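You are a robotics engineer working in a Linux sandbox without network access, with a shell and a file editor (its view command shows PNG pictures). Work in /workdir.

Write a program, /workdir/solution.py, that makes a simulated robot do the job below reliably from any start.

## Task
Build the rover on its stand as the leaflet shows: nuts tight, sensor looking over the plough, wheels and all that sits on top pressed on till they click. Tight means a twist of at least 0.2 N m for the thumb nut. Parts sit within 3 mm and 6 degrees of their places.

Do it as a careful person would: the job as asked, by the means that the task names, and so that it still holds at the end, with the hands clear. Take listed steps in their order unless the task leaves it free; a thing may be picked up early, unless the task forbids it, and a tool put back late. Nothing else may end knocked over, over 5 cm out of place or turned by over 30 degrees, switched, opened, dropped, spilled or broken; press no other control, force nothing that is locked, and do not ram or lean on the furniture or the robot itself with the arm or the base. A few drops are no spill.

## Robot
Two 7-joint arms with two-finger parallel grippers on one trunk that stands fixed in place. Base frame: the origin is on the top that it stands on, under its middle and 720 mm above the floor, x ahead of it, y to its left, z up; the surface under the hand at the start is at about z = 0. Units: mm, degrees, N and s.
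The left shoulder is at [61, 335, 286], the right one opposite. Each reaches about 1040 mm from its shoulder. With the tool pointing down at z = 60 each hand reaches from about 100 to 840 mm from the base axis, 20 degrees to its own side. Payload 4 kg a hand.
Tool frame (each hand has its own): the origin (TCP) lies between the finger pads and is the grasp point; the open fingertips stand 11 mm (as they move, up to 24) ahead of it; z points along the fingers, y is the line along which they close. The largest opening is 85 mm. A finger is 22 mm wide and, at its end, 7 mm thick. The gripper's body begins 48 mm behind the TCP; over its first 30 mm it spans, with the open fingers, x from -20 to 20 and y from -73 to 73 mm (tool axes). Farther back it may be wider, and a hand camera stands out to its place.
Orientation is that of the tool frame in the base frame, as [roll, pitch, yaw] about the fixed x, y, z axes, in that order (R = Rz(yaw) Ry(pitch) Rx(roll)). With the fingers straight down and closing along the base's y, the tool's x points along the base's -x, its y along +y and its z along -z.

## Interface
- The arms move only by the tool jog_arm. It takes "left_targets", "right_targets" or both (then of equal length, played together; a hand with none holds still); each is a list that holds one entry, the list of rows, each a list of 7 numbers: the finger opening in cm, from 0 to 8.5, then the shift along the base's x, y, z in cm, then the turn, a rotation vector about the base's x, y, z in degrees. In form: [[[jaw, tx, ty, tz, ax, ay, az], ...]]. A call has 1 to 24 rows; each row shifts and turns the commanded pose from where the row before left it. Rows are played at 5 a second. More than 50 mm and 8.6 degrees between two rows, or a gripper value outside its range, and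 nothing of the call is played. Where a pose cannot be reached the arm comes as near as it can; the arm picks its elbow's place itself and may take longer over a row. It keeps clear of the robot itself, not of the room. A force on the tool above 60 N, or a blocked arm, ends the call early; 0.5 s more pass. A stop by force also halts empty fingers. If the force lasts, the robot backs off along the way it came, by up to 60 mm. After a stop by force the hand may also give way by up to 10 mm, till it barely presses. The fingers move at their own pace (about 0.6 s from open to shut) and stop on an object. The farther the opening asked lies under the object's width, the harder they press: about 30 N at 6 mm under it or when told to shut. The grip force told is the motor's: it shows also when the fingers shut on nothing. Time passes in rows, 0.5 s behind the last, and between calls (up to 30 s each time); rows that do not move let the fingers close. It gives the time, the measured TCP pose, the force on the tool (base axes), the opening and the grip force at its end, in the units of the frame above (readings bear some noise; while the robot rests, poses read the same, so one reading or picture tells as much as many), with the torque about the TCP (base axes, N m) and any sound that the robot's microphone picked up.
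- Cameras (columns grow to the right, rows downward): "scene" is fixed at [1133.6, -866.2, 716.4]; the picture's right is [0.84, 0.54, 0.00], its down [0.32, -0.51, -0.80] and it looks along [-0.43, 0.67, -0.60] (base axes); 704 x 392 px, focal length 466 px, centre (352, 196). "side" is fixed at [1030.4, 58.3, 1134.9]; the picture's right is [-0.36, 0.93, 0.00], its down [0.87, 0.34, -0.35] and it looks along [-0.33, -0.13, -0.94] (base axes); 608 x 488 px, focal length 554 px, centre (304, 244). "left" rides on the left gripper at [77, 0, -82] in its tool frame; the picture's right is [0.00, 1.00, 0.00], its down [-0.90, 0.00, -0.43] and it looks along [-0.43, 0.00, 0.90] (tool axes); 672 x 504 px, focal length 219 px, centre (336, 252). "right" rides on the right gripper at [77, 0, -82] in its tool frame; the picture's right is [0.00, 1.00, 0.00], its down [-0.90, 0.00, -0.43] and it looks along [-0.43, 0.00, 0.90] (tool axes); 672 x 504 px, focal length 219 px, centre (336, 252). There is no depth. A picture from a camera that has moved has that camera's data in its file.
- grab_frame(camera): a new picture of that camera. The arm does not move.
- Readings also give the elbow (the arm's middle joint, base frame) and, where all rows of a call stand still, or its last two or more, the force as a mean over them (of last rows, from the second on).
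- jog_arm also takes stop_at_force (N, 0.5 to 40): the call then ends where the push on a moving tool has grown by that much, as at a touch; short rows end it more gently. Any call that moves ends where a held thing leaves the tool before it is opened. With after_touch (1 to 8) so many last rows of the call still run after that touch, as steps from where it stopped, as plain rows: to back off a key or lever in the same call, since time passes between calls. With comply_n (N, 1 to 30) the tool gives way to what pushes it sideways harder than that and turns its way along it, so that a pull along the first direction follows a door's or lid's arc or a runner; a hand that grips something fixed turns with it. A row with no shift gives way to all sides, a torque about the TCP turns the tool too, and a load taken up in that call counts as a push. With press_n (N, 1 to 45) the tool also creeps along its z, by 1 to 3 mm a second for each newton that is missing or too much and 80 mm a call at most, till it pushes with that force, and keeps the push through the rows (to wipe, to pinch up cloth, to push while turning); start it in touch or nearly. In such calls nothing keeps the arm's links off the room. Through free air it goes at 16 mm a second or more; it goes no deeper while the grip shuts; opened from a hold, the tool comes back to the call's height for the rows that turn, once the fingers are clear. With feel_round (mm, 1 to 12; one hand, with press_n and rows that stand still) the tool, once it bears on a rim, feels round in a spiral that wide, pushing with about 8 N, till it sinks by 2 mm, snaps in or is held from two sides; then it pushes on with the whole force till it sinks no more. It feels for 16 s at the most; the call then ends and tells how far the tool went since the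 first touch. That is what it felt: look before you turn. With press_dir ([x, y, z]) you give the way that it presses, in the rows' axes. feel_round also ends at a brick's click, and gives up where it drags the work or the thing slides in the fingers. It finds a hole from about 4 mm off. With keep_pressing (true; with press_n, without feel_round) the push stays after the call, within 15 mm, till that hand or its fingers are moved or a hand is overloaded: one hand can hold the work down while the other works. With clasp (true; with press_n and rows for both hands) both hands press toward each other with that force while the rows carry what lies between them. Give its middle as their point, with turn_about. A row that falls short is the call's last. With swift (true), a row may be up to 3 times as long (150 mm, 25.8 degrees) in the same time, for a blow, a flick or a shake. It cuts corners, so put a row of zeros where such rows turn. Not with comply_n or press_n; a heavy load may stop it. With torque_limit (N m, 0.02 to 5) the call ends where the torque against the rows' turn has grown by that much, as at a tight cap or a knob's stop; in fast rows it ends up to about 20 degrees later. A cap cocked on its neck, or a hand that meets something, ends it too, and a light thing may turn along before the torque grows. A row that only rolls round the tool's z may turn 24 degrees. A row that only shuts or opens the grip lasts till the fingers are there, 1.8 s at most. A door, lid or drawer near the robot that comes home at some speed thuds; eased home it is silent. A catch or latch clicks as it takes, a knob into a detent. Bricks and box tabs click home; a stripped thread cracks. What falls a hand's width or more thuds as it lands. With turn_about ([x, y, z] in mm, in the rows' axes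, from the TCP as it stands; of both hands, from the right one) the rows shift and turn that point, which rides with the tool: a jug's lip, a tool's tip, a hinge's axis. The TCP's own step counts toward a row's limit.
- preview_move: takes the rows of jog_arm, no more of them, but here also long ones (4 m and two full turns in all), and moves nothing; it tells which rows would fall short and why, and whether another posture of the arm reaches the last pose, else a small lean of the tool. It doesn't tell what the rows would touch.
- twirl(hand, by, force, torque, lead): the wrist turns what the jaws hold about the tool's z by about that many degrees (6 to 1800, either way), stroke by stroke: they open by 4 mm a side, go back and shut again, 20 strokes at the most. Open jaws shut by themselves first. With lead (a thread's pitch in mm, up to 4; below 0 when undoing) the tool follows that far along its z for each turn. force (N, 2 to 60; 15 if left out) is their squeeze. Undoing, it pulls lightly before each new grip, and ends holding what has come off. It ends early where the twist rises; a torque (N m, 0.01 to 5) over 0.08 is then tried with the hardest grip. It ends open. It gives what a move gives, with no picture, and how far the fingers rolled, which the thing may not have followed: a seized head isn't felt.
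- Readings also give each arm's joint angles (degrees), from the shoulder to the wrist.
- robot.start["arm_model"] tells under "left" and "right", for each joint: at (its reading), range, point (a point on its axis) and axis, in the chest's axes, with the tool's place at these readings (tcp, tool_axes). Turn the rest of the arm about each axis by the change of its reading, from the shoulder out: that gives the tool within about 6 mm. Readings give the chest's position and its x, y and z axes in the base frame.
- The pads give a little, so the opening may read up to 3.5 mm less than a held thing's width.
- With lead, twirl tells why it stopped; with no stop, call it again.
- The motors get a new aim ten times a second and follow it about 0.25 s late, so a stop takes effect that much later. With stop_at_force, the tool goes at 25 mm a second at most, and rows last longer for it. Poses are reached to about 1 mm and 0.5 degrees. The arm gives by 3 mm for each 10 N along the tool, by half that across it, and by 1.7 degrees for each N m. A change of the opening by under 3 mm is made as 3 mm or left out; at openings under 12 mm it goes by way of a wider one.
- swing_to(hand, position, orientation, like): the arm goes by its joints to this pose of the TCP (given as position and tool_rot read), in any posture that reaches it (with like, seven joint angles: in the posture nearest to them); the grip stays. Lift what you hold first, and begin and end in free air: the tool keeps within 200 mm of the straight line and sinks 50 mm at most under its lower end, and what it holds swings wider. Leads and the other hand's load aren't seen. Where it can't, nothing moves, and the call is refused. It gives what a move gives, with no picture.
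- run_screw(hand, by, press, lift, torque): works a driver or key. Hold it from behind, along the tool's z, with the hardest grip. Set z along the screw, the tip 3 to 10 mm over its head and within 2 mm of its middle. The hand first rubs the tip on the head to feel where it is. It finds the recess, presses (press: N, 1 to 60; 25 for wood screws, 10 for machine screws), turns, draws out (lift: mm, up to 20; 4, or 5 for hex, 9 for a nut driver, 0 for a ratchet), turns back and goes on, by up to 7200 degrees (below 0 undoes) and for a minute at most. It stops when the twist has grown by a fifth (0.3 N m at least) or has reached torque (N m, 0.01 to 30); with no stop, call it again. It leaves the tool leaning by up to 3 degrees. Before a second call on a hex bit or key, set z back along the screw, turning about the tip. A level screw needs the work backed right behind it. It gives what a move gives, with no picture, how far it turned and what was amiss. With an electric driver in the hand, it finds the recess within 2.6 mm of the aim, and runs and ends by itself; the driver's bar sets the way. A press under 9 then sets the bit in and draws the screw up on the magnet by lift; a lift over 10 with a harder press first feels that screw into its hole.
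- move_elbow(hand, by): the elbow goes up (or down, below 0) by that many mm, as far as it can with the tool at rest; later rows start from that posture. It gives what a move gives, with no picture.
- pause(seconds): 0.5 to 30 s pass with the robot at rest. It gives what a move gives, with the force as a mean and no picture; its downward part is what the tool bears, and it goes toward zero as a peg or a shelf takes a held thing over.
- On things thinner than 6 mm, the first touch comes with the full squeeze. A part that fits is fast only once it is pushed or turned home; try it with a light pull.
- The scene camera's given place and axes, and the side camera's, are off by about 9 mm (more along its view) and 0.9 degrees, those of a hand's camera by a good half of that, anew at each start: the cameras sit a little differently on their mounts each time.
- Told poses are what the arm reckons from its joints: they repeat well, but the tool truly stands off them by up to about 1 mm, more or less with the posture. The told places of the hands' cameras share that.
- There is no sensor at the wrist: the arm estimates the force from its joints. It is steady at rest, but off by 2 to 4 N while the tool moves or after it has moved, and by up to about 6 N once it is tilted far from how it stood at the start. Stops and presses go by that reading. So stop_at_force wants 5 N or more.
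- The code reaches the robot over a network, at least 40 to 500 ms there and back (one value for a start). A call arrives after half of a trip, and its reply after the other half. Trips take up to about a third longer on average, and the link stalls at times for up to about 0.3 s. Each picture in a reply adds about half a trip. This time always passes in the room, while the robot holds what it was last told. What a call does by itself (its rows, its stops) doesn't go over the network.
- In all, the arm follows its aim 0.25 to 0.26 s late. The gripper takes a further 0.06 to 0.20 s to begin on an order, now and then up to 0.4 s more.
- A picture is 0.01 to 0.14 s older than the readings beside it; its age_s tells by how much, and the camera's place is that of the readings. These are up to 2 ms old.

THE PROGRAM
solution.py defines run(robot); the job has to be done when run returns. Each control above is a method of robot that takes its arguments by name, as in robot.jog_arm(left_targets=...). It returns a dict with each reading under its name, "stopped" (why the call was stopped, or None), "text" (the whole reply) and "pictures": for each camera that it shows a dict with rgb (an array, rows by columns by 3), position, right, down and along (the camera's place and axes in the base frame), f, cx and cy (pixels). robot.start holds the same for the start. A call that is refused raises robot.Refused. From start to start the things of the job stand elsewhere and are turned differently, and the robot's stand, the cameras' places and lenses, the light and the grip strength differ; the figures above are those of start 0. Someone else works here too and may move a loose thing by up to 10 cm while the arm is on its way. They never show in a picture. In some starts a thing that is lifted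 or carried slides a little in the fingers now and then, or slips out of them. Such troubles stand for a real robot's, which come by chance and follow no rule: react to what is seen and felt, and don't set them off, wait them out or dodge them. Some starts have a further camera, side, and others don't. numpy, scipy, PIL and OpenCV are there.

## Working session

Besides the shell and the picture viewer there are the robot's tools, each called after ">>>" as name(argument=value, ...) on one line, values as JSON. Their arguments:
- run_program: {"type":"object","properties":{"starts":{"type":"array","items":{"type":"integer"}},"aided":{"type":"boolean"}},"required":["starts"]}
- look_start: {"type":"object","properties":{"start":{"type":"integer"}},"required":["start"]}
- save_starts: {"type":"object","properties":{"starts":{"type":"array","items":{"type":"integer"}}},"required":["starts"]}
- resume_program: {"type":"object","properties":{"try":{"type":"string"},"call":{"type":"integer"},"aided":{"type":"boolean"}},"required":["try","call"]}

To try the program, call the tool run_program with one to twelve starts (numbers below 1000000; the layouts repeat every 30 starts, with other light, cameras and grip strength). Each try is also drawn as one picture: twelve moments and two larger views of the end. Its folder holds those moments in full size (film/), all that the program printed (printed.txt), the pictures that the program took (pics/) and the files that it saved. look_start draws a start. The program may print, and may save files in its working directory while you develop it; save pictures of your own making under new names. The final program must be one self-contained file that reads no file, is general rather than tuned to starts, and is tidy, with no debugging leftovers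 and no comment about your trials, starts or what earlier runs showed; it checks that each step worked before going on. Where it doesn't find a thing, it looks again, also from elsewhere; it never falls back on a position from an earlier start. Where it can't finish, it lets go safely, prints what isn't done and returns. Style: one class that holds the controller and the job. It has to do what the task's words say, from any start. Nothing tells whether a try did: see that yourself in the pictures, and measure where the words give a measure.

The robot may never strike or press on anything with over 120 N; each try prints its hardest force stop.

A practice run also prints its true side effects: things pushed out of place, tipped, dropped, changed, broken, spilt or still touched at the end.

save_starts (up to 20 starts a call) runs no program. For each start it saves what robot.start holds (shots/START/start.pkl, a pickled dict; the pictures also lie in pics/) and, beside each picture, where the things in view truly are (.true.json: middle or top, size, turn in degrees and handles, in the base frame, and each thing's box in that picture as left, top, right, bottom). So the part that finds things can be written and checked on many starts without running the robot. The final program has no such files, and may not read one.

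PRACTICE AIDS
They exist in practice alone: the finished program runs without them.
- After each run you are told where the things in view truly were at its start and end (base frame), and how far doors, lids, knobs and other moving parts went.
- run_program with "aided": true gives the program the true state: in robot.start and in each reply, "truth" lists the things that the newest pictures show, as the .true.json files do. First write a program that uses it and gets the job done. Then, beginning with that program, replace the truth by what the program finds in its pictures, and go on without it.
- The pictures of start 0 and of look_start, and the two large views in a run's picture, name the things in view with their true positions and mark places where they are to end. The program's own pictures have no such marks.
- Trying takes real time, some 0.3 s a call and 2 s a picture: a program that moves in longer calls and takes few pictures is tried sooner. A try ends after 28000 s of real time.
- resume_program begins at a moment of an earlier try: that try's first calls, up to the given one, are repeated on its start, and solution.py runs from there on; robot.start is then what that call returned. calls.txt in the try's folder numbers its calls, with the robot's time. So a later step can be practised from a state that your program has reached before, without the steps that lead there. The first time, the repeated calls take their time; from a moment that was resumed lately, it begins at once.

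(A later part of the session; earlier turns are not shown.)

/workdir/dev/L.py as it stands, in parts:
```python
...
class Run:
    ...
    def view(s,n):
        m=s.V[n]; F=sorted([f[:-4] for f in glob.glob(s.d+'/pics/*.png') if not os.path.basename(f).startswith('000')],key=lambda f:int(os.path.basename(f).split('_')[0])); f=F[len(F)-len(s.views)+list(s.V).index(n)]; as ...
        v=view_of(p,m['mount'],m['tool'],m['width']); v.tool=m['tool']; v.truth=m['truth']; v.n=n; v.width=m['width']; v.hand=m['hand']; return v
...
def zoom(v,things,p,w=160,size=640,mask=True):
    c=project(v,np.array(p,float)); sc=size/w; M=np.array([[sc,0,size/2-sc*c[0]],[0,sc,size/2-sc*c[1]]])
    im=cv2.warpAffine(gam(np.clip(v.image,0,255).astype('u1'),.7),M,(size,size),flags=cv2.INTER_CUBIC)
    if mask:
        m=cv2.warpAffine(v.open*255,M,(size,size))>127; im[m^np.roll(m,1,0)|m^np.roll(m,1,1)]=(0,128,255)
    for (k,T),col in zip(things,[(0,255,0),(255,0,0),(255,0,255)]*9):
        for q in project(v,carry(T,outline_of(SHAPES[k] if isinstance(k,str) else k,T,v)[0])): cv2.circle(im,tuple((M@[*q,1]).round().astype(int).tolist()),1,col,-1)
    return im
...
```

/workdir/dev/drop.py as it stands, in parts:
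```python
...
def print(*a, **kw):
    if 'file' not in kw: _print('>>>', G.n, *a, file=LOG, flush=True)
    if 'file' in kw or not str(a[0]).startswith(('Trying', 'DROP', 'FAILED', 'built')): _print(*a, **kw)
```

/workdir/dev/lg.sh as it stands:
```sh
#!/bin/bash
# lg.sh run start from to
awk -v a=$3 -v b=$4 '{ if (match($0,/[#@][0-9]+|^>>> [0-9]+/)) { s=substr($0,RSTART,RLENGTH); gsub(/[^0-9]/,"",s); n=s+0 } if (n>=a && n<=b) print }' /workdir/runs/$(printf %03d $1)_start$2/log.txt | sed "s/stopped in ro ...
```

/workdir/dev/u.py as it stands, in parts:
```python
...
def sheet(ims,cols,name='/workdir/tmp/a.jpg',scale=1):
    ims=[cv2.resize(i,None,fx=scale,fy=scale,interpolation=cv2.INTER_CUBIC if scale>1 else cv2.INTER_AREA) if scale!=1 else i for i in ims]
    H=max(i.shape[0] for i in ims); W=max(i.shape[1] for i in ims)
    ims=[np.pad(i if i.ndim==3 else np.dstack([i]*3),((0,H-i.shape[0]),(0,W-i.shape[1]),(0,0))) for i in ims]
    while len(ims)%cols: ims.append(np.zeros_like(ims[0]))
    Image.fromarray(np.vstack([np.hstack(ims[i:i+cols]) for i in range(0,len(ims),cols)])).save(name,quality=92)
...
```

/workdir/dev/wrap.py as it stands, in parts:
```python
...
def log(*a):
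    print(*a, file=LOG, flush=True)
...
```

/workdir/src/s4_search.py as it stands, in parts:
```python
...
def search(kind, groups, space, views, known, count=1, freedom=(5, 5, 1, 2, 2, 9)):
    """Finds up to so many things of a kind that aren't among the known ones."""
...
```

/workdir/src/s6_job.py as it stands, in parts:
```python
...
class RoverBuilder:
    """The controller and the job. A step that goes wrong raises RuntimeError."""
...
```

```bash
cd /workdir; sed -i 's/| cut -c1-${5:-170}/| awk '"'"'{ if ($1=="ld" \&\& p==$2) next; p=($1=="ld")?$2:""; print }'"'"' | cut -c1-${5:-170}/' dev/lg.sh; dev/lg.sh 18 16 127 174 125; dev/lg.sh 18 17 530 560 110
```

```text
is_seated #127 motor 0.55 [-0.1 0 0.4|0.9 0 0.6] truth[ 0.5 -0.4 -0.5]
@127 t228.2 motor: motor from [ 715.1 -410.6   16.6] to [ 529.1 -181.3   42.3] right cost 3 lean 0/0 w25 open 41/35 r0+0 SEAT
approach #131 motor 0.56 [-0.7 0.1 0|-0.1 0 -0.5] truth[ 0.6 -0.8 -0.6]
ld #143 motor 0.59 [-0.7 -0.5 -0.3|0 -0.7 -0.3] truth[0.6 0.3 0.1]
rover #143 0.53 [-0.3 1.0 0.2|0.1 -0.1 -0.2]
ld #146 motor 0.58 [-0.2 0.3 -0.3|0 -0.4 0] truth[0.2 0.6 0.2]
rover #146 0.55 [-0.3 0.8 0.1|-0.1 -0.1 -0.2]
#150 t260.5 {stop: 6} off [0.1 0.9 17.3|0.1 0 -0.2] F [0, -0.4, -0.4] w 24.4  force
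#151 t264.8 {press_n: 12, feel_round: 3} off [-0.5 -1.1 12.2|-3.9 -0.4 -0.2] F [0.5, -0.6, 0.6] w 24.4  it sank and bears  
ld #152 motor 0.59 [-0.3 -0.4 -0.3|0 -1.5 0] truth[0.8 0.9 0.5]
rover #152 0.53 [-0.7 0.6 0.1|0 -0.1 -0.2]
ld #155 motor 0.59 [0.4 0.1 -0.3|0 -0.2 -0.1] truth[0.6 1.  0.3]
rover #155 0.55 [-0.5 0.8 0.1|0 -0.1 -0.2]
ld #158 motor 0.62 [0.1 -0.1 0|0 0.1 0.1] truth[ 0.6  0.4 -0.3]
rover #158 0.55 [-0.7 0.8 0.1|-0.1 -0.1 -0.2]
#159 t271.9 {stop: 6} off [0.1 1.2 17.4|0.1 -0.1 -0.2] F [0.8, -0.5, -0.6] w 24.4  force
#160 t276.2 {press_n: 12, feel_round: 3} off [-0.9 -1.2 12.3|-4.0 -0.3 -0.6] F [0.4, -0.3, -0.4] w 24.4  it sank and bears  
ld #161 motor 0.57 [0.5 -0.2 -0.3|0 -1.6 0] truth[1.  0.2 0.4]
rover #161 0.53 [-0.9 0.9 0.1|0 -0.1 -0.2]
ld #164 motor 0.61 [-0.5 0.4 -0.2|0 0.1 0.1] truth[ 0.8  0.1 -0.2]
rover #164 0.55 [-0.6 0.7 0.2|0 -0.1 -0.2]
ld #167 motor 0.61 [0.4 -0.2 -0.1|0 -0.1 0] truth[0.7 0.6 0.2]
rover #167 0.56 [-0.7 0.6 -0.1|-0.1 -0.1 -0.2]
#170 t284.5 {stop: 6} off [-1.0 1.2 17.7|0.2 0.1 0.1] F [-0.8, -0.3, 1.2] w 24.4  force
#171 t289.0 {press_n: 12, feel_round: 3} off [-1.3 -1.0 12.3|-4.3 -0.6 -0.3] F [-1.0, 1.5, 0] w 24.4  it sank and bears  
ld #172 motor 0.55 [-0.6 0.2 -0.3|0 -1.5 0] truth[0.1 1.1 0.3]
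rover #172 0.52 [-0.9 0.5 0.3|-0.1 -0.1 -0.3]
>>> 174 Trying again: the motor doesnt go into its seat.
ld #532 wheel 0.43 [-0.3 0.1 -0.7|0 0.3 0] truth[-0.9  1.9  0.8]
rover #532 0.48 [-0.1 -0.1 -0.2|0 0 0.8]
push #537 [0.4 -1.2 0.4|0.2 -0.3 0.4] [2.9, 4.3, -1.0]  
push #538 [0.4 -1.4 0.4|0.1 -0.3 0.4] [3.3, 7.3, -0.4]  
push #539 [0.4 -1.4 0.4|0.2 -0.3 0.3] [4.0, 10.1, -1.0]  
push #540 [0.4 -1.4 0.4|-0.1 -0.2 0.4] [3.4, 13.9, -0.9]  
push #541 [0.4 -1.4 0.4|0.1 -0.3 0.3] [5.4, 17.3, -1.1]  
push #542 [0.4 -1.5 0.4|0.3 -0.3 0.4] [5.4, 19.7, -0.7]  
push #543 [0.4 -1.5 0.4|0 -0.3 0.3] [5.2, 21.8, 0]  
push #544 [0.4 -1.4 0.4|0.2 -0.3 0.4] [5.6, 24.3, -0.4]  
push #545 [0.4 -1.4 0.4|0.1 -0.2 0.3] [4.1, 28.6, -1.7]  
push #546 [0.4 -1.5 0.4|0.2 -0.2 0.4] [3.7, 30.9, 0]  
push #547 [0.4 -1.5 0.4|0 -0.2 0.3] [4.4, 33.9, -1.8]  
push #548 [0.4 -1.4 0.4|0 -0.2 0.4] [2.0, 2.3, -1.6]  
ld #549 wheel 0.43 [0.5 -0.4 0.1|0 -0.6 0.1] truth[-0.7  1.2  0.6]
rover #549 0.55 [0 -0.5 0.2|0 0 1.0]
ld #552 wheel 0.45 [-0.5 0.3 -0.4|0 0.4 0.1] truth[-0.7  1.   0.9]
rover #552 0.52 [-0.1 -0.5 0|0 0.1 0.8]
ld #555 wheel 0.47 [0.6 -0.2 0.2|0 -0.3 0] truth[-0.5  0.6 -0.2]
rover #555 0.52 [-0.3 -0.4 0.1|0 0 0.9]
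#560 t1577.2 {press_n: 12, feel_round: 3} off [-1.8 -2.1 1.2|0.7 -0.1 1.1] F [3.0, 1.1, -1.3] w 57.3  it sank 
```

```bash
cd /workdir; dev/lg.sh 18 17 514 514 130 | tail -1; dev/lg.sh 18 17 561 597 110 | grep -v "^ld\|^rover" | awk 'NR%4==0'; dev/lg.sh 18 17 611 680 110 | grep -v "^rover\|^appr" | awk '/push/{n++; if(n%3!=0 && !/snap/) next} {print}'
```

```text
@514 t1504.8 wheel: wheel from [679.2 -16.1  32.3] to [579.9 -75.8  42.3] right cost 8 lean 15/0 w57.6 open 74/74 r0+0 SEAT
push #564 [-0.4 -0.8 1.0|0.9 -0.1 0.3] [3.1, 14.1, -2.1]  
push #568 [-0.4 -0.9 1.1|0.9 -0.4 0.3] [4.2, 25.2, -2.5]  
push #572 [-0.4 -0.8 1.2|0.7 0 0.3] [2.4, 2.0, -1.2]  
push #587 [0.2 -0.9 0.3|0.7 -4.9 0.4] [3.5, 16.7, -0.3]  
push #591 [0.1 -0.9 0.5|0.5 -4.6 0.4] [3.6, 28.4, 0.2]  
>>> 597 Trying again: the wheel doesnt go into its seat.
review #611 R4 v4 7s: wheel 0.51 [581 -54  30] r0+0 err1
@611 t1671.4 wheel: wheel from [581.3 -54.9  29.6] to [579.9 -75.8  42.3] left cost 5 lean 0/0 w57.6 open 74/7
ld #627 wheel 0.54 [-0.1 -0.1 0.6|0 -0.2 0.1] truth[ 0.  -0.9 -1.1]
ld #630 wheel 0.52 [-0.4 0.2 0.2|0 0.4 0.1] truth[ 0.1 -1.8 -1. ]
#634 t1728.9 {stop: 6} off [-0.4 1.6 0.7|0.1 0 0.5] F [-2.3, 1.9, 0.4] w 57.9  force
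push #637 [0.3 0.7 0.2|0.3 0.1 0.5] [-4.7, 11.5, 1.4]  
push #640 [-0.3 -0.8 0.3|0.4 0 0.6] [-3.9, 19.5, 2.6]  snap
is_seated #645 wheel 0.57 [0.1 -0.2 -0.1|-0.3 0.1 -0.7] truth[-0.3 -1.3 -0.1]
@645 t1742.5 wheel: wheel from [771.7  -2.2  33. ] to [703.9 -75.9  42.3] right cost 13 lean 15/0 w57.6 open 7
ld #661 wheel 0.47 [-0.2 -0.1 0.8|0 -0.4 0] truth[-1.1  1.6 -0.8]
ld #664 wheel 0.42 [0.3 0.9 0.7|0 -2.7 0] truth[-1.   0.5 -1.8]
push #670 [0.1 0.2 0.3|0.1 -0.3 0.2] [3.7, 9.7, -1.1]  
push #673 [0.1 0 0.3|0 -0.4 0.2] [5.1, 16.2, -0.1]  
push #675 [0.2 -1.0 0.3|0 -0.3 0.1] [5.6, 21.7, 0.2]  snap
push #676 [0.2 -1.0 0.2|-0.1 0.1 0] [1.3, 4.5, -2.0]  
is_seated #680 wheel 0.49 [-0.2 -0.4 -0.4|-0.3 0 0.6] truth[-0.7  1.  -0. ]
@680 t1799.7 battery: battery from [ 661.4 -559.1    0.1] to [ 641.8 -149.8   30.6] right cost 8 lean 0/0 w44 
```

```bash
cd /workdir; python - <<'E'
import glob,re
import numpy as np
out=[]
for d in sorted(glob.glob('runs/01[58]_*/log.txt')):
    L=open(d).read().split('\n'); cur=None; ys=[]
    seats=[float(re.search(r'to \[\s*\S+\s+(\S+)',l)[1]) for l in L if l.startswith('@') and 'motor: motor' in l and 'SEAT' in l]
    mid=(max(seats)+min(seats))/2; o=d[5:16]
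    for i,l in enumerate(L):
        if l.startswith('@'):
            cur=None
            if 'motor: motor' in l and 'SEAT' in l: cur=np.sign(float(re.search(r'to \[\s*\S+\s+(\S+)',l)[1])-mid); o+=' |'+l.split('] ')[2][0]+('L' if cur>0 else 'R')
        elif cur and 'feel_round' in l and "stop_at_force': 6" in L[i-1]:
            a,b=[np.array(re.search(r'off \[(.*?)\]',x)[1].replace('|',' ').split(),float) for x in (L[i-1],l)]
            o+=f' z{a[2]:.0f}>{b[2]:.0f}:{(b[1]-a[1])*cur:+.1f}'
    print(o)
E
dev/lg.sh 18 19 896 962 110 | grep -v "^rover\|^appr" | awk '/push/{n++; if(n%4!=0 && !/snap/) next} {print}'
```

```text
015_start10 |rR z18>13:+2.7 z17>-0:-0.9 |rR z18>1:+0.1 |lL z17>-0:+1.6 |rL
015_start11 |rR z17>-1:+1.2 |rR z17>-0:+0.2 |lL z18>0:+0.6 |rL z19>1:+1.7
015_start12 |rR |rR |lL |rL z14>0:-1.6
015_start13 |rR z2>1:+0.7 |rR z16>-2:+2.5 |lL |rL
015_start14 |lL z17>0:+1.7 |rR z17>-1:+3.2 |lL |lR z17>-0:+1.0
015_start15 |lL z18>1:+0.4 |rR z18>0:+0.9 |rL |rR z18>1:+1.5
015_start26 |lL z16>-1:+4.1 |rR z18>1:+0.6 |rR z18>1:+2.6 |rL
015_start27 |rL |lL |rL z17>0:+0.7 |rR z18>1:-0.5 |rR
018_start16 |rR z17>11:+2.3 z17>9:+3.3 z18>-0:+1.3 |lL z17>1:+0.4 z17>8:+1.3 z16>-1:+1.5 |rR z17>12:+2.0 z17>12:+2.4 z18>12:+2.2 |rL |lR
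018_start17 |rR |rR z14>-0:-1.5 |lL z18>13:+3.1 |rR z23>9:+1.8 z23>8:+4.4 z9>-0:-3.4 |rL z19>8:+1.5 z15>2:-2.2
018_start18 |rR |rR |lL |rR |rL z15>2:-1.8
018_start19 |rL |rR z18>12:+3.8 |lL |rR |rL
018_start20 |rR |rL |rL z17>-1:-0.6 |rR |rR
018_start21 |rR |rR z18>6:+1.9 z2>1:+0.2 |lL |lL
018_start22 |rR z17>12:+2.6 z17>-1:+2.7 |lL z18>-0:+0.8 |rR z19>14:+2.8 z1>1:+0.9 |rL z19>3:+0.1 z3>1:-0.1
>>> 896 FAILED the plough couldnt be mounted
@896 t1995.9 sensor: sensor from [394.6 173.7  -2. ] to [ 688.3 -147.7   35.2] right cost 4 lean 0/0 w44 open 
ld #914 sensor 0.50 [-1.7 -1.1 0.2|0 -2.1 -0.1] 
ld #917 sensor 0.42 [0.4 -0.2 0.1|0 -0.7 -0.1] 
#921 t2034.8 {stop: 6} off [1.6 -0.2 9.4|-0.1 -0.6 -0.3] F [0.5, 1.8, 1.9] w 44.0  force
#922 t2051.9 {press_n: 12, feel_round: 3} off [1.2 -0.2 7.0|0.2 -0.2 -0.7] F [-0.8, 2.3, 6.8] w 44.0 None  
push #926 [0.8 0 6.7|0.3 -0.3 -0.6] [-2.8, -0.1, 18.4]  
push #930 [0.8 -0.2 5.8|0 -0.2 -0.5] [-4.8, 0.1, 29.9]  
push #934 [1.2 0.3 2.9|0.7 -0.5 -0.5] [-0.7, 3.7, 6.6]  
ld #935 sensor 0.52 [-2.7 0 -0.3|0 -0.8 0] 
ld #938 sensor 0.60 [0.5 -0.4 0|0 -0.2 0] 
ld #941 sensor 0.63 [-0.5 0.4 0.1|0.1 0.5 -0.1] 
#945 t2071.2 {stop: 6} off [0.9 -1.7 13.6|-0.2 0 -0.4] F [-1.1, 1.4, 1.7] w 44.0  force
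#946 t2076.3 {press_n: 12, feel_round: 3} off [-2.0 -1.7 5.0|0.7 0.3 -0.1] F [-0.3, 1.3, 0.5] w 44.0  it sank 
push #950 [-1.9 -0.3 4.5|0.8 0.2 0.1] [-5.0, 0.2, 13.1]  
push #954 [-1.5 -0.3 4.1|1.0 -0.1 0] [-4.4, -0.4, 23.4]  
push #958 [-1.5 -0.4 4.1|0.8 0 0] [-4.4, -1.1, 34.5]  
ld #960 sensor 0.62 [-0.1 -0.2 0|0 0 0] 
>>> 962 Trying again: the sensor needs another grip to be pressed home.
```

```bash
cd /workdir/dev; cat >> L.py <<'E'
def rv(R,i):
    r=R.reviews[i]; b=RoverBuilder(Record(start=None)); vars(b).update(pickle.loads(pickle.dumps(r['b']))); return b,[R.view(n) for n in r['ns']],r
E
python - <<'E'
from L import *
ims=[]
for run,i in (('018_start19',2),('018_start22',0)):
    R=Run(run); b,V,r=rv(R,i)
    P=[t['centre'] for t in R.V[r['ns'][0]]['truth'] if t['name'].endswith('nut')]; print(P,r['middle'])
    p=min(P,key=lambda p:norm(np.array(p)[:2]-r['middle'][:2]))
    ims+=[zoom(v,[],p,130,300) for v in V]
sheet(ims,4)
E
```

```text
[[690.0, -121.0, 54.0], [529.0, -150.0, 70.0]] [ 663.64 -153.77    0.  ]
[[480.0, -143.0, 8.0], [606.0, -187.0, 52.0]] [ 585.31 -166.05    0.  ]
```

View /workdir/tmp/a.jpg

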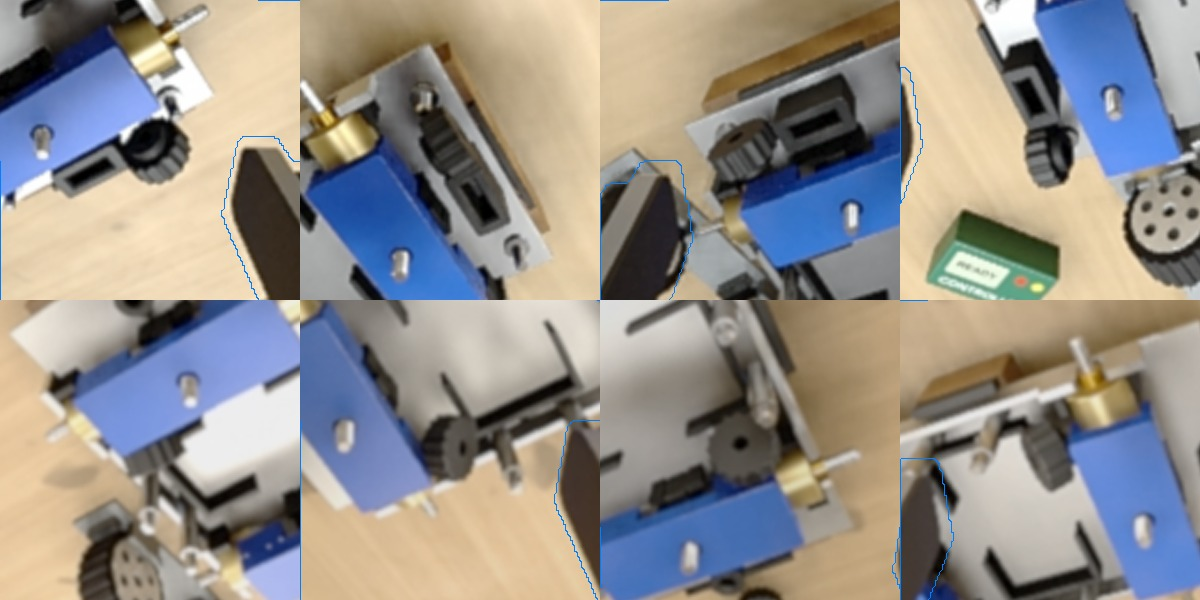

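```bash
cd /workdir; wc -l src/*.py dev/*; cat mk.sh; cat src/s2_parts.py
```

```text
     182 src/s1_geometry.py
     195 src/s2_parts.py
     158 src/s3_vision.py
     336 src/s4_search.py
     239 src/s5_plan.py
     677 src/s6_job.py
     626 dev/B13.pkl
       1 dev/C0.pkl
     131 dev/K13.pkl
      62 dev/L.py
  665641 dev/S27.pkl
      46 dev/X13.pkl
      45 dev/ba.py
      90 dev/base.py
   22287 dev/col.pkl
      41 dev/dims.txt
      42 dev/drop.py
      20 dev/e1.py
      17 dev/e2.py
      42 dev/e3.py
      28 dev/e4.py
      36 dev/e5.py
      26 dev/e6.py
      26 dev/e7.py
      40 dev/e8.py
      18 dev/e9.py
     440 dev/ed1.py
     223 dev/ed2.py
     362 dev/ed3.py
      41 dev/ed4.py
       8 dev/ed5.py
      62 dev/ed6.py
      25 dev/ed7.py
      31 dev/fit2.py
      17 dev/fit3.py
      50 dev/fitm.py
      51 dev/geom.py
     827 dev/hand.pkl
      19 dev/leaf.py
       3 dev/lg.sh
      13 dev/rep.py
      27 dev/sharp.py
    1787 dev/sol.py
      28 dev/sum.py
      18 dev/t1.py
      17 dev/t10.py
      24 dev/t11.py
      21 dev/t12.py
      32 dev/t13.py
      14 dev/t14.py
      13 dev/t15.py
      34 dev/t16.py
       6 dev/t2.py
      30 dev/t3.py
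      13 dev/t4.py
      19 dev/t5.py
      12 dev/t6.py
      25 dev/t7.py
      19 dev/t8.py
       5 dev/t9.py
      45 dev/u.py
      22 dev/v1.py
      97 dev/wrap.py
  695532 total
#!/bin/bash
cd /workdir; cat src/s*.py "$@" > solution.py; python -c "import solution" ; rm -f log.txt
# ------------------------------------------------------------------------------------ things


def chassis_prisms():
    """The chassis on its stand: origin on the table, x to the front."""
    prisms = [box(PALE, 109.6, 61.7, (26.6, 30.6)), box(ANY, 110, 45, (0, 26), edged=False),
              rod(BLACK, 7.9, (30.6, 50.1), (-98.1, 0)), hole(3.2, 50.1, (-98.1, 0)),
              box(BLACK, (90.4, 106), 15.7, (30.6, 50.1))]
    for s in SIDES:
        prisms += [box(BLACK, (s * 45, s * 79), 4.7, (30.6, 48.2)),
                   rod(METAL, 3, (48.2, 75), (s * 62, 0)),
                   box(BLACK, 25.7, (s * 45.1, s * 47.8), (30.6, 42.4)),
                   box(METAL, 40, (s * 58.4, s * 62), (30.6, 42.2)),
                   rod(METAL, 6.1, (30.6, 34.7), (98.1, s * 44.1)),
                   rod(METAL, 3, (34.7, 46.1), (98.1, s * 44.1)),
                   box(ANY, 21.9, (s * 62.5, s * 66), (0, 31.8), edged=False),
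                   box(ANY, (s * 110.2, s * 114.4), 29.9, (0, 31.8), edged=False)]
    for s, t in product(SIDES, SIDES):
        prisms += [box(BLACK, (s * 23.1, s * 25.7), (t * 16.3, t * 45.1), (30.6, 42.4)),
                   rod(METAL, 4.5, (30.6, 66.4), (s * 16, t * 53.1)),
                   rod(METAL, 3, (66.4, 73.1), (s * 16, t * 53.1))]
        for side in SIDES:
            cradle, wall = s * 62 + side * np.array([[13.1, 17.5], [5.9, 22]])
            prisms += [box(BLACK, cradle, (t * 4.7, t * 12.9), (30.6, 44.4)),
                       box(BLACK, cradle, (t * 48.1, t * 58.2), (30.6, 44.4)),
                       box(METAL, wall, (t * 58.2, t * 62), (30.6, 47.7))]
    return prisms


def clamp_prisms():
    legs = [box(BLUE, (s * 12.9, s * 17), (t * 18.6, t * 44), (0, 10.5))
            for s, t in product(SIDES, SIDES)]
    return [box(BLUE, 17, 44, (10.3, 17.9)), hole(3.8, 17.9)] + legs


def deck_prisms():
    prisms = [box(BLUE, 27.2, 61, (0, 6.2))]
    for s in SIDES:
        prisms += [box(BLACK, (s * 23.8, s * 27.6), 40.8, (6.2, 14.2)),
                   box(BLACK, 27.6, (s * 36.6, s * 40.8), (6.2, 14.2))]
        prisms += [hole(4, level, (s * 16, t * 53.4), facing)
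                   for t in SIDES for level, facing in ((6.2, 1), (0, -1))]
    return prisms


def plough_prisms():
    prisms = [box(PALE, 1.9, 58.6, (0, 34.4))]
    for s in SIDES:
        wing = [(-1.9, s * 58.6), (1.9, s * 58.2), (13.3, s * 83.2), (9.9, s * 84.8)]
        prisms += [prism(PALE, wing, (0, 34.4)),
                   box(PALE, (-28.3, -1.5), (s * 34.9, s * 52.9), (14.9, 22.4)),
                   hole(3.4, 22.4, (-18.8, s * 44)), hole(3.4, 14.9, (-18.8, s * 44), -1)]
    return prisms


SHAPES = {
    "chassis": shape_of(chassis_prisms()),
    "leaflet": shape_of([prism(PALE, [(3, 0), (276, -158), (3, -158)], 210, axis=1)], 7),
    "motor": shape_of([rod(BLACK, 12.2, (-25.6, -20.1), axis=1),
                       rod(METAL, 12.2, (-20.1, 4.8), axis=1),
                       rod(YELLOW, 12.3, (4.8, 25.6), axis=1), rod(ANY, 3.5, (25.6, 31.4), axis=1),
                       rod(METAL, 2, (31.4, 46), axis=1)], 2),
    "clamp": shape_of(clamp_prisms()),
    "nut": shape_of([rod(BLACK, 13.5, (4.9, 14.8)), rod(METAL, 7, (0, 4.9)),
                     hole(3.4, 14.8), hole(3.4, 0, facing=-1)], 1.5),
    "wheel": shape_of([rod(BLACK, 28.8, 10.3, axis=1), rod(PALE, 22.3, 11, axis=1),
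                       rod(BLUE, 7.6, (11, 12), axis=1), hole(3.4, -11, facing=-1, axis=1)]),
    "battery": shape_of([box(YELLOW, 21.7, 43.6, (0.5, 25.4)), box(PALE, 16, 35.4, (25.4, 26.3))]),
    "deck": shape_of(deck_prisms()),
    "controller": shape_of([box(GREEN, 22.8, 35.7, (0, 24.3)),
                            box(ANY, (-4.6, 17), (-4.8, 30.4), (24.3, 24.6))]),
    "plough": shape_of(plough_prisms()),
    "mast": shape_of([rod(BLACK, 6.8, (23.3, 49.5)), rod(PALE, 2.1, (49.5, 124)),
                      rod(ANY, 2.8, (8, 23.3), edged=False),
                      prism(RED, [(2, 92), (2, 121.6), (44, 107.5)], 0.6, axis=0)], 1.5),
    "sensor": shape_of([box(RED, 6.7, 21.6, (15.7, 38)), box(ANY, 2.1, 10, (0, 15.7))]
                       + [rod(METAL, 7.7, (6.7, 14.3), (s * 11.8, 26.4), axis=0) for s in SIDES],
                       2),
    "motor rack": shape_of([box(PALE, 30, 27, (0, 4))]
                           + [box(PALE, (s * 13, s * 16), (t * 18, t * 24), (4, 14))
                              for s, t in product(SIDES, SIDES)]),
    "wheel rack": shape_of([box(PALE, 40, 18, (0, 4)), box(PALE, 24, 12, (4, 10)),
                            box(PALE, 16, 16, (4, 16))]),
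    "mast rack": shape_of([box(PALE, (-19, 63), 26, (0, 22.4))]),
    "plough rack": shape_of([box(PALE, (-8, 14), 85, (0, 3.5)), box(PALE, (-30, -8), 54, (0, 18))]
                            + [rod(ANY, 3, (18, 26), (-18.8, s * 44), edged=False) for s in SIDES]),
}
UPRIGHT, OVER, ON_SIDE, ON_END = pose(), pose(y=180), pose(y=90), pose(x=90)
ASKEW = (0, -15, 15, -30, 30, -42, 42)


def turns(axis, count):
    return [pose(**{axis: 360 * k / count}) for k in range(count)]


def hold(at, width, bite, cost=0, skews=(0,), **closing):
    """A place to grip a part: the fingers close along the x of a frame there.

    The fingertips reach past that place by the bite. Fingers that come askew by one of the
    skews turn the part square to themselves as they close.
    """
    return Record(frame=pose(at, **closing), width=width, bite=bite, cost=cost, skews=skews)


def part(seats, entry, holds, rests, alike=(UPRIGHT,), way=-UP, clicks=True, racked=0,
         marked=False, slack=0, tipping=None):
    """How a kind of part is handled.

    seats: its poses on the chassis. way, entry: the direction in its own frame and the length
    of the move that puts it there. rests: the ways in which it can lie, the handiest first.
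    tipping: by a rest's number, attitudes from which it tips into that. alike: the turns that
    leave it the same. marked: those turns change its look. racked: how far a rack lifts it off
    the table. slack: how far over its seat a push leaves it.
    """
    return Record(seats=seats, entry=entry, holds=holds, rests=rests, alike=np.array(alike),
                  way=np.array(way, float), clicks=clicks, racked=racked, marked=marked,
                  slack=slack, tipping=tipping or {})


def on_axles(y):
    return [pose((62 * s, y * t, 42.3), z=90 - 90 * t) for s, t in product(SIDES, SIDES)]


# In the order of the leaflet's steps.
PARTS = {
    "motor": part(on_axles(31.5), 18,
                  [hold((0, y, 0), 25, bite, abs(y) / 3 + 9 - bite)
                   for y in (0, -8, 8) for bite in (9, 5)],
                  [UPRIGHT, ON_END], turns("y", 24), clicks=False, racked=4),
    "clamp": part([pose((62 * s, 0, 45)) for s in SIDES], 20,
                  [hold((0, y, 14), 34, 9, abs(y) / 8, (0,) if y else ASKEW)
                   for y in (0, -22, 22, -38, 38)]
                  + [hold((8, 30 * s, 9), 18, 9, 8, y=90) for s in SIDES],
                  [UPRIGHT, ON_END, ON_SIDE, OVER], turns("z", 2), clicks=False,
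                  tipping={0: [pose(y=40), pose(x=64)]}),
    "nut": part([pose((62 * s, 0, 63)) for s in SIDES], 12, [hold((0, 0, 10), 28, 5.5)],
                [UPRIGHT, pose(y=37), ON_SIDE, OVER], turns("z", 12), clicks=False, slack=6),
    "wheel": part(on_axles(73.9), 15, [hold((0, 0, 0), 57.6, 11), hold((0, 0, 0), 57.6, 5, 3)],
                  [UPRIGHT, ON_END, pose(x=-90)], turns("y", 24), way=(0, -1, 0), racked=4.5),
    "battery": part([pose((0, 0, 30.6))], 12,
                    [hold((0, y, 20), 44, bite, abs(y) / 5 + (7 - bite) / 2)
                     for y in (0, -28, 28) for bite in (6, 3.5)]
                    + [hold((0, 0, 16), 44, 8, 1, ASKEW), hold((8, 0, 13), 26, 4, 8, y=90)],
                    [UPRIGHT, ON_END, ON_SIDE, OVER], turns("z", 2), clicks=False,
                    tipping={0: [pose(y=45), pose(x=64)]}),
    "deck": part([pose((0, 0, 66.4))], 7,
                 [hold((0, y, 8), 55, 5, abs(y) / 8, (0,) if y else ASKEW)
                  for y in (0, -22, 22, -45, 45)] + [hold((18, 0, 7), 14, 4, 8, y=90)],
                 [UPRIGHT, pose(y=86), OVER], turns("z", 2),
                 tipping={0: [pose(y=45), pose(x=64), pose(x=78)]}),
    "controller": part([pose((0, 0, 72.3))], 8,
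                       [hold((0, y, 17), 46, 6, abs(y) / 6, (0,) if y else ASKEW)
                        for y in (0, -22, 22)]
                       + [hold((0, 0, 17), 72, 6, 4, z=90), hold((8, 0, 12), 24, 4, 8, y=90)],
                       [UPRIGHT, ON_END, ON_SIDE, OVER], turns("z", 2), marked=True,
                       tipping={0: [pose(y=45)]}),
    "plough": part([pose((116.9, 0, 19.7))], 12,
                   [hold((0, 0, 27), 4, 8), hold((0, 0, 31), 4, 3.4, 1),
                    hold((0, 0, 17.2), 34.4, 6, 10, y=90)]
                   + [hold((0, 27 * s, 29), 4, 5, 6) for s in SIDES]
                   + [hold((-16, 44 * s, 19), 18, 7, 10, z=90) for s in SIDES],
                   [pose(y=angle) for angle in (-34, -90, 90, -154)], racked=3.5,
                   tipping={0: [UPRIGHT, pose(y=-65)], 2: [pose(y=145)]}),
    "sensor": part([pose((98.1, 0, 35.2))], 16,
                   [hold((0, 0, 27), 44, 7, z=90), hold((3.6, 0, 29), 20.6, 6, 3)],
                   [pose(y=57), pose(y=-90), ON_SIDE, ON_END, pose(x=-90), pose(y=153), OVER],
                   racked=7, tipping={0: [pose(y=33), pose(y=10)]}),
    "mast": part([pose((-98.1, 0, 27))], 18,
                 [hold((0, 0, 72), 4, 11), hold((0, 0, 39), 13.6, 8, 1),
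                  hold((0, 0, 39), 13.6, 8, 2, z=90), hold((0, 0, 72), 4, 11, 4, z=90)],
                 [pose(y=94), pose(y=-94)], racked=8, tipping={0: [pose(y=20), pose(y=10)]}),
}


def fingertip(opening):
    """How far the fingertips stand ahead of the TCP."""
    return np.sqrt(57.15 ** 2 - (opening / 2 - 5.7) ** 2) - 32.9


@lru_cache(maxsize=None)
def gripper(opening):
    """The hand with its camera and wrist, in the tool frame."""
    y, tip = opening / 2, fingertip(opening)
    prisms = [rod(ANY, 46, (-310, -80)), box(ANY, (30, 104), 27, (-150, -70)),
              prism(ANY, [(-48, -16), (-48, 16), (-80, 40), (-80, -40)], 38, axis=1)]
    for s in SIDES:
        pad = [(y, tip), (y + 7, tip), (y + 8, tip - 38), (y, tip - 38)]
        back = [(y + 7, tip - 4), (y + 14, tip - 4), (y + 18, tip - 30), (y + 7, tip - 30)]
        knuckle = [(y + 7, tip - 14), (y + 14, tip - 16), (y + 31, tip - 48), (y + 2, tip - 48)]
        links = [(y + 3, tip - 42), (y + 31, tip - 50), (max(y + 31, 63), tip - 100), (10, -78)]
        prisms += [prism(ANY, np.array(section) * [s, 1], half, axis=0)
                   for section, half in ((pad, 11), (back, 7.5), (knuckle, 13), (links, 20))]
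    return bulk_of(prisms)
```

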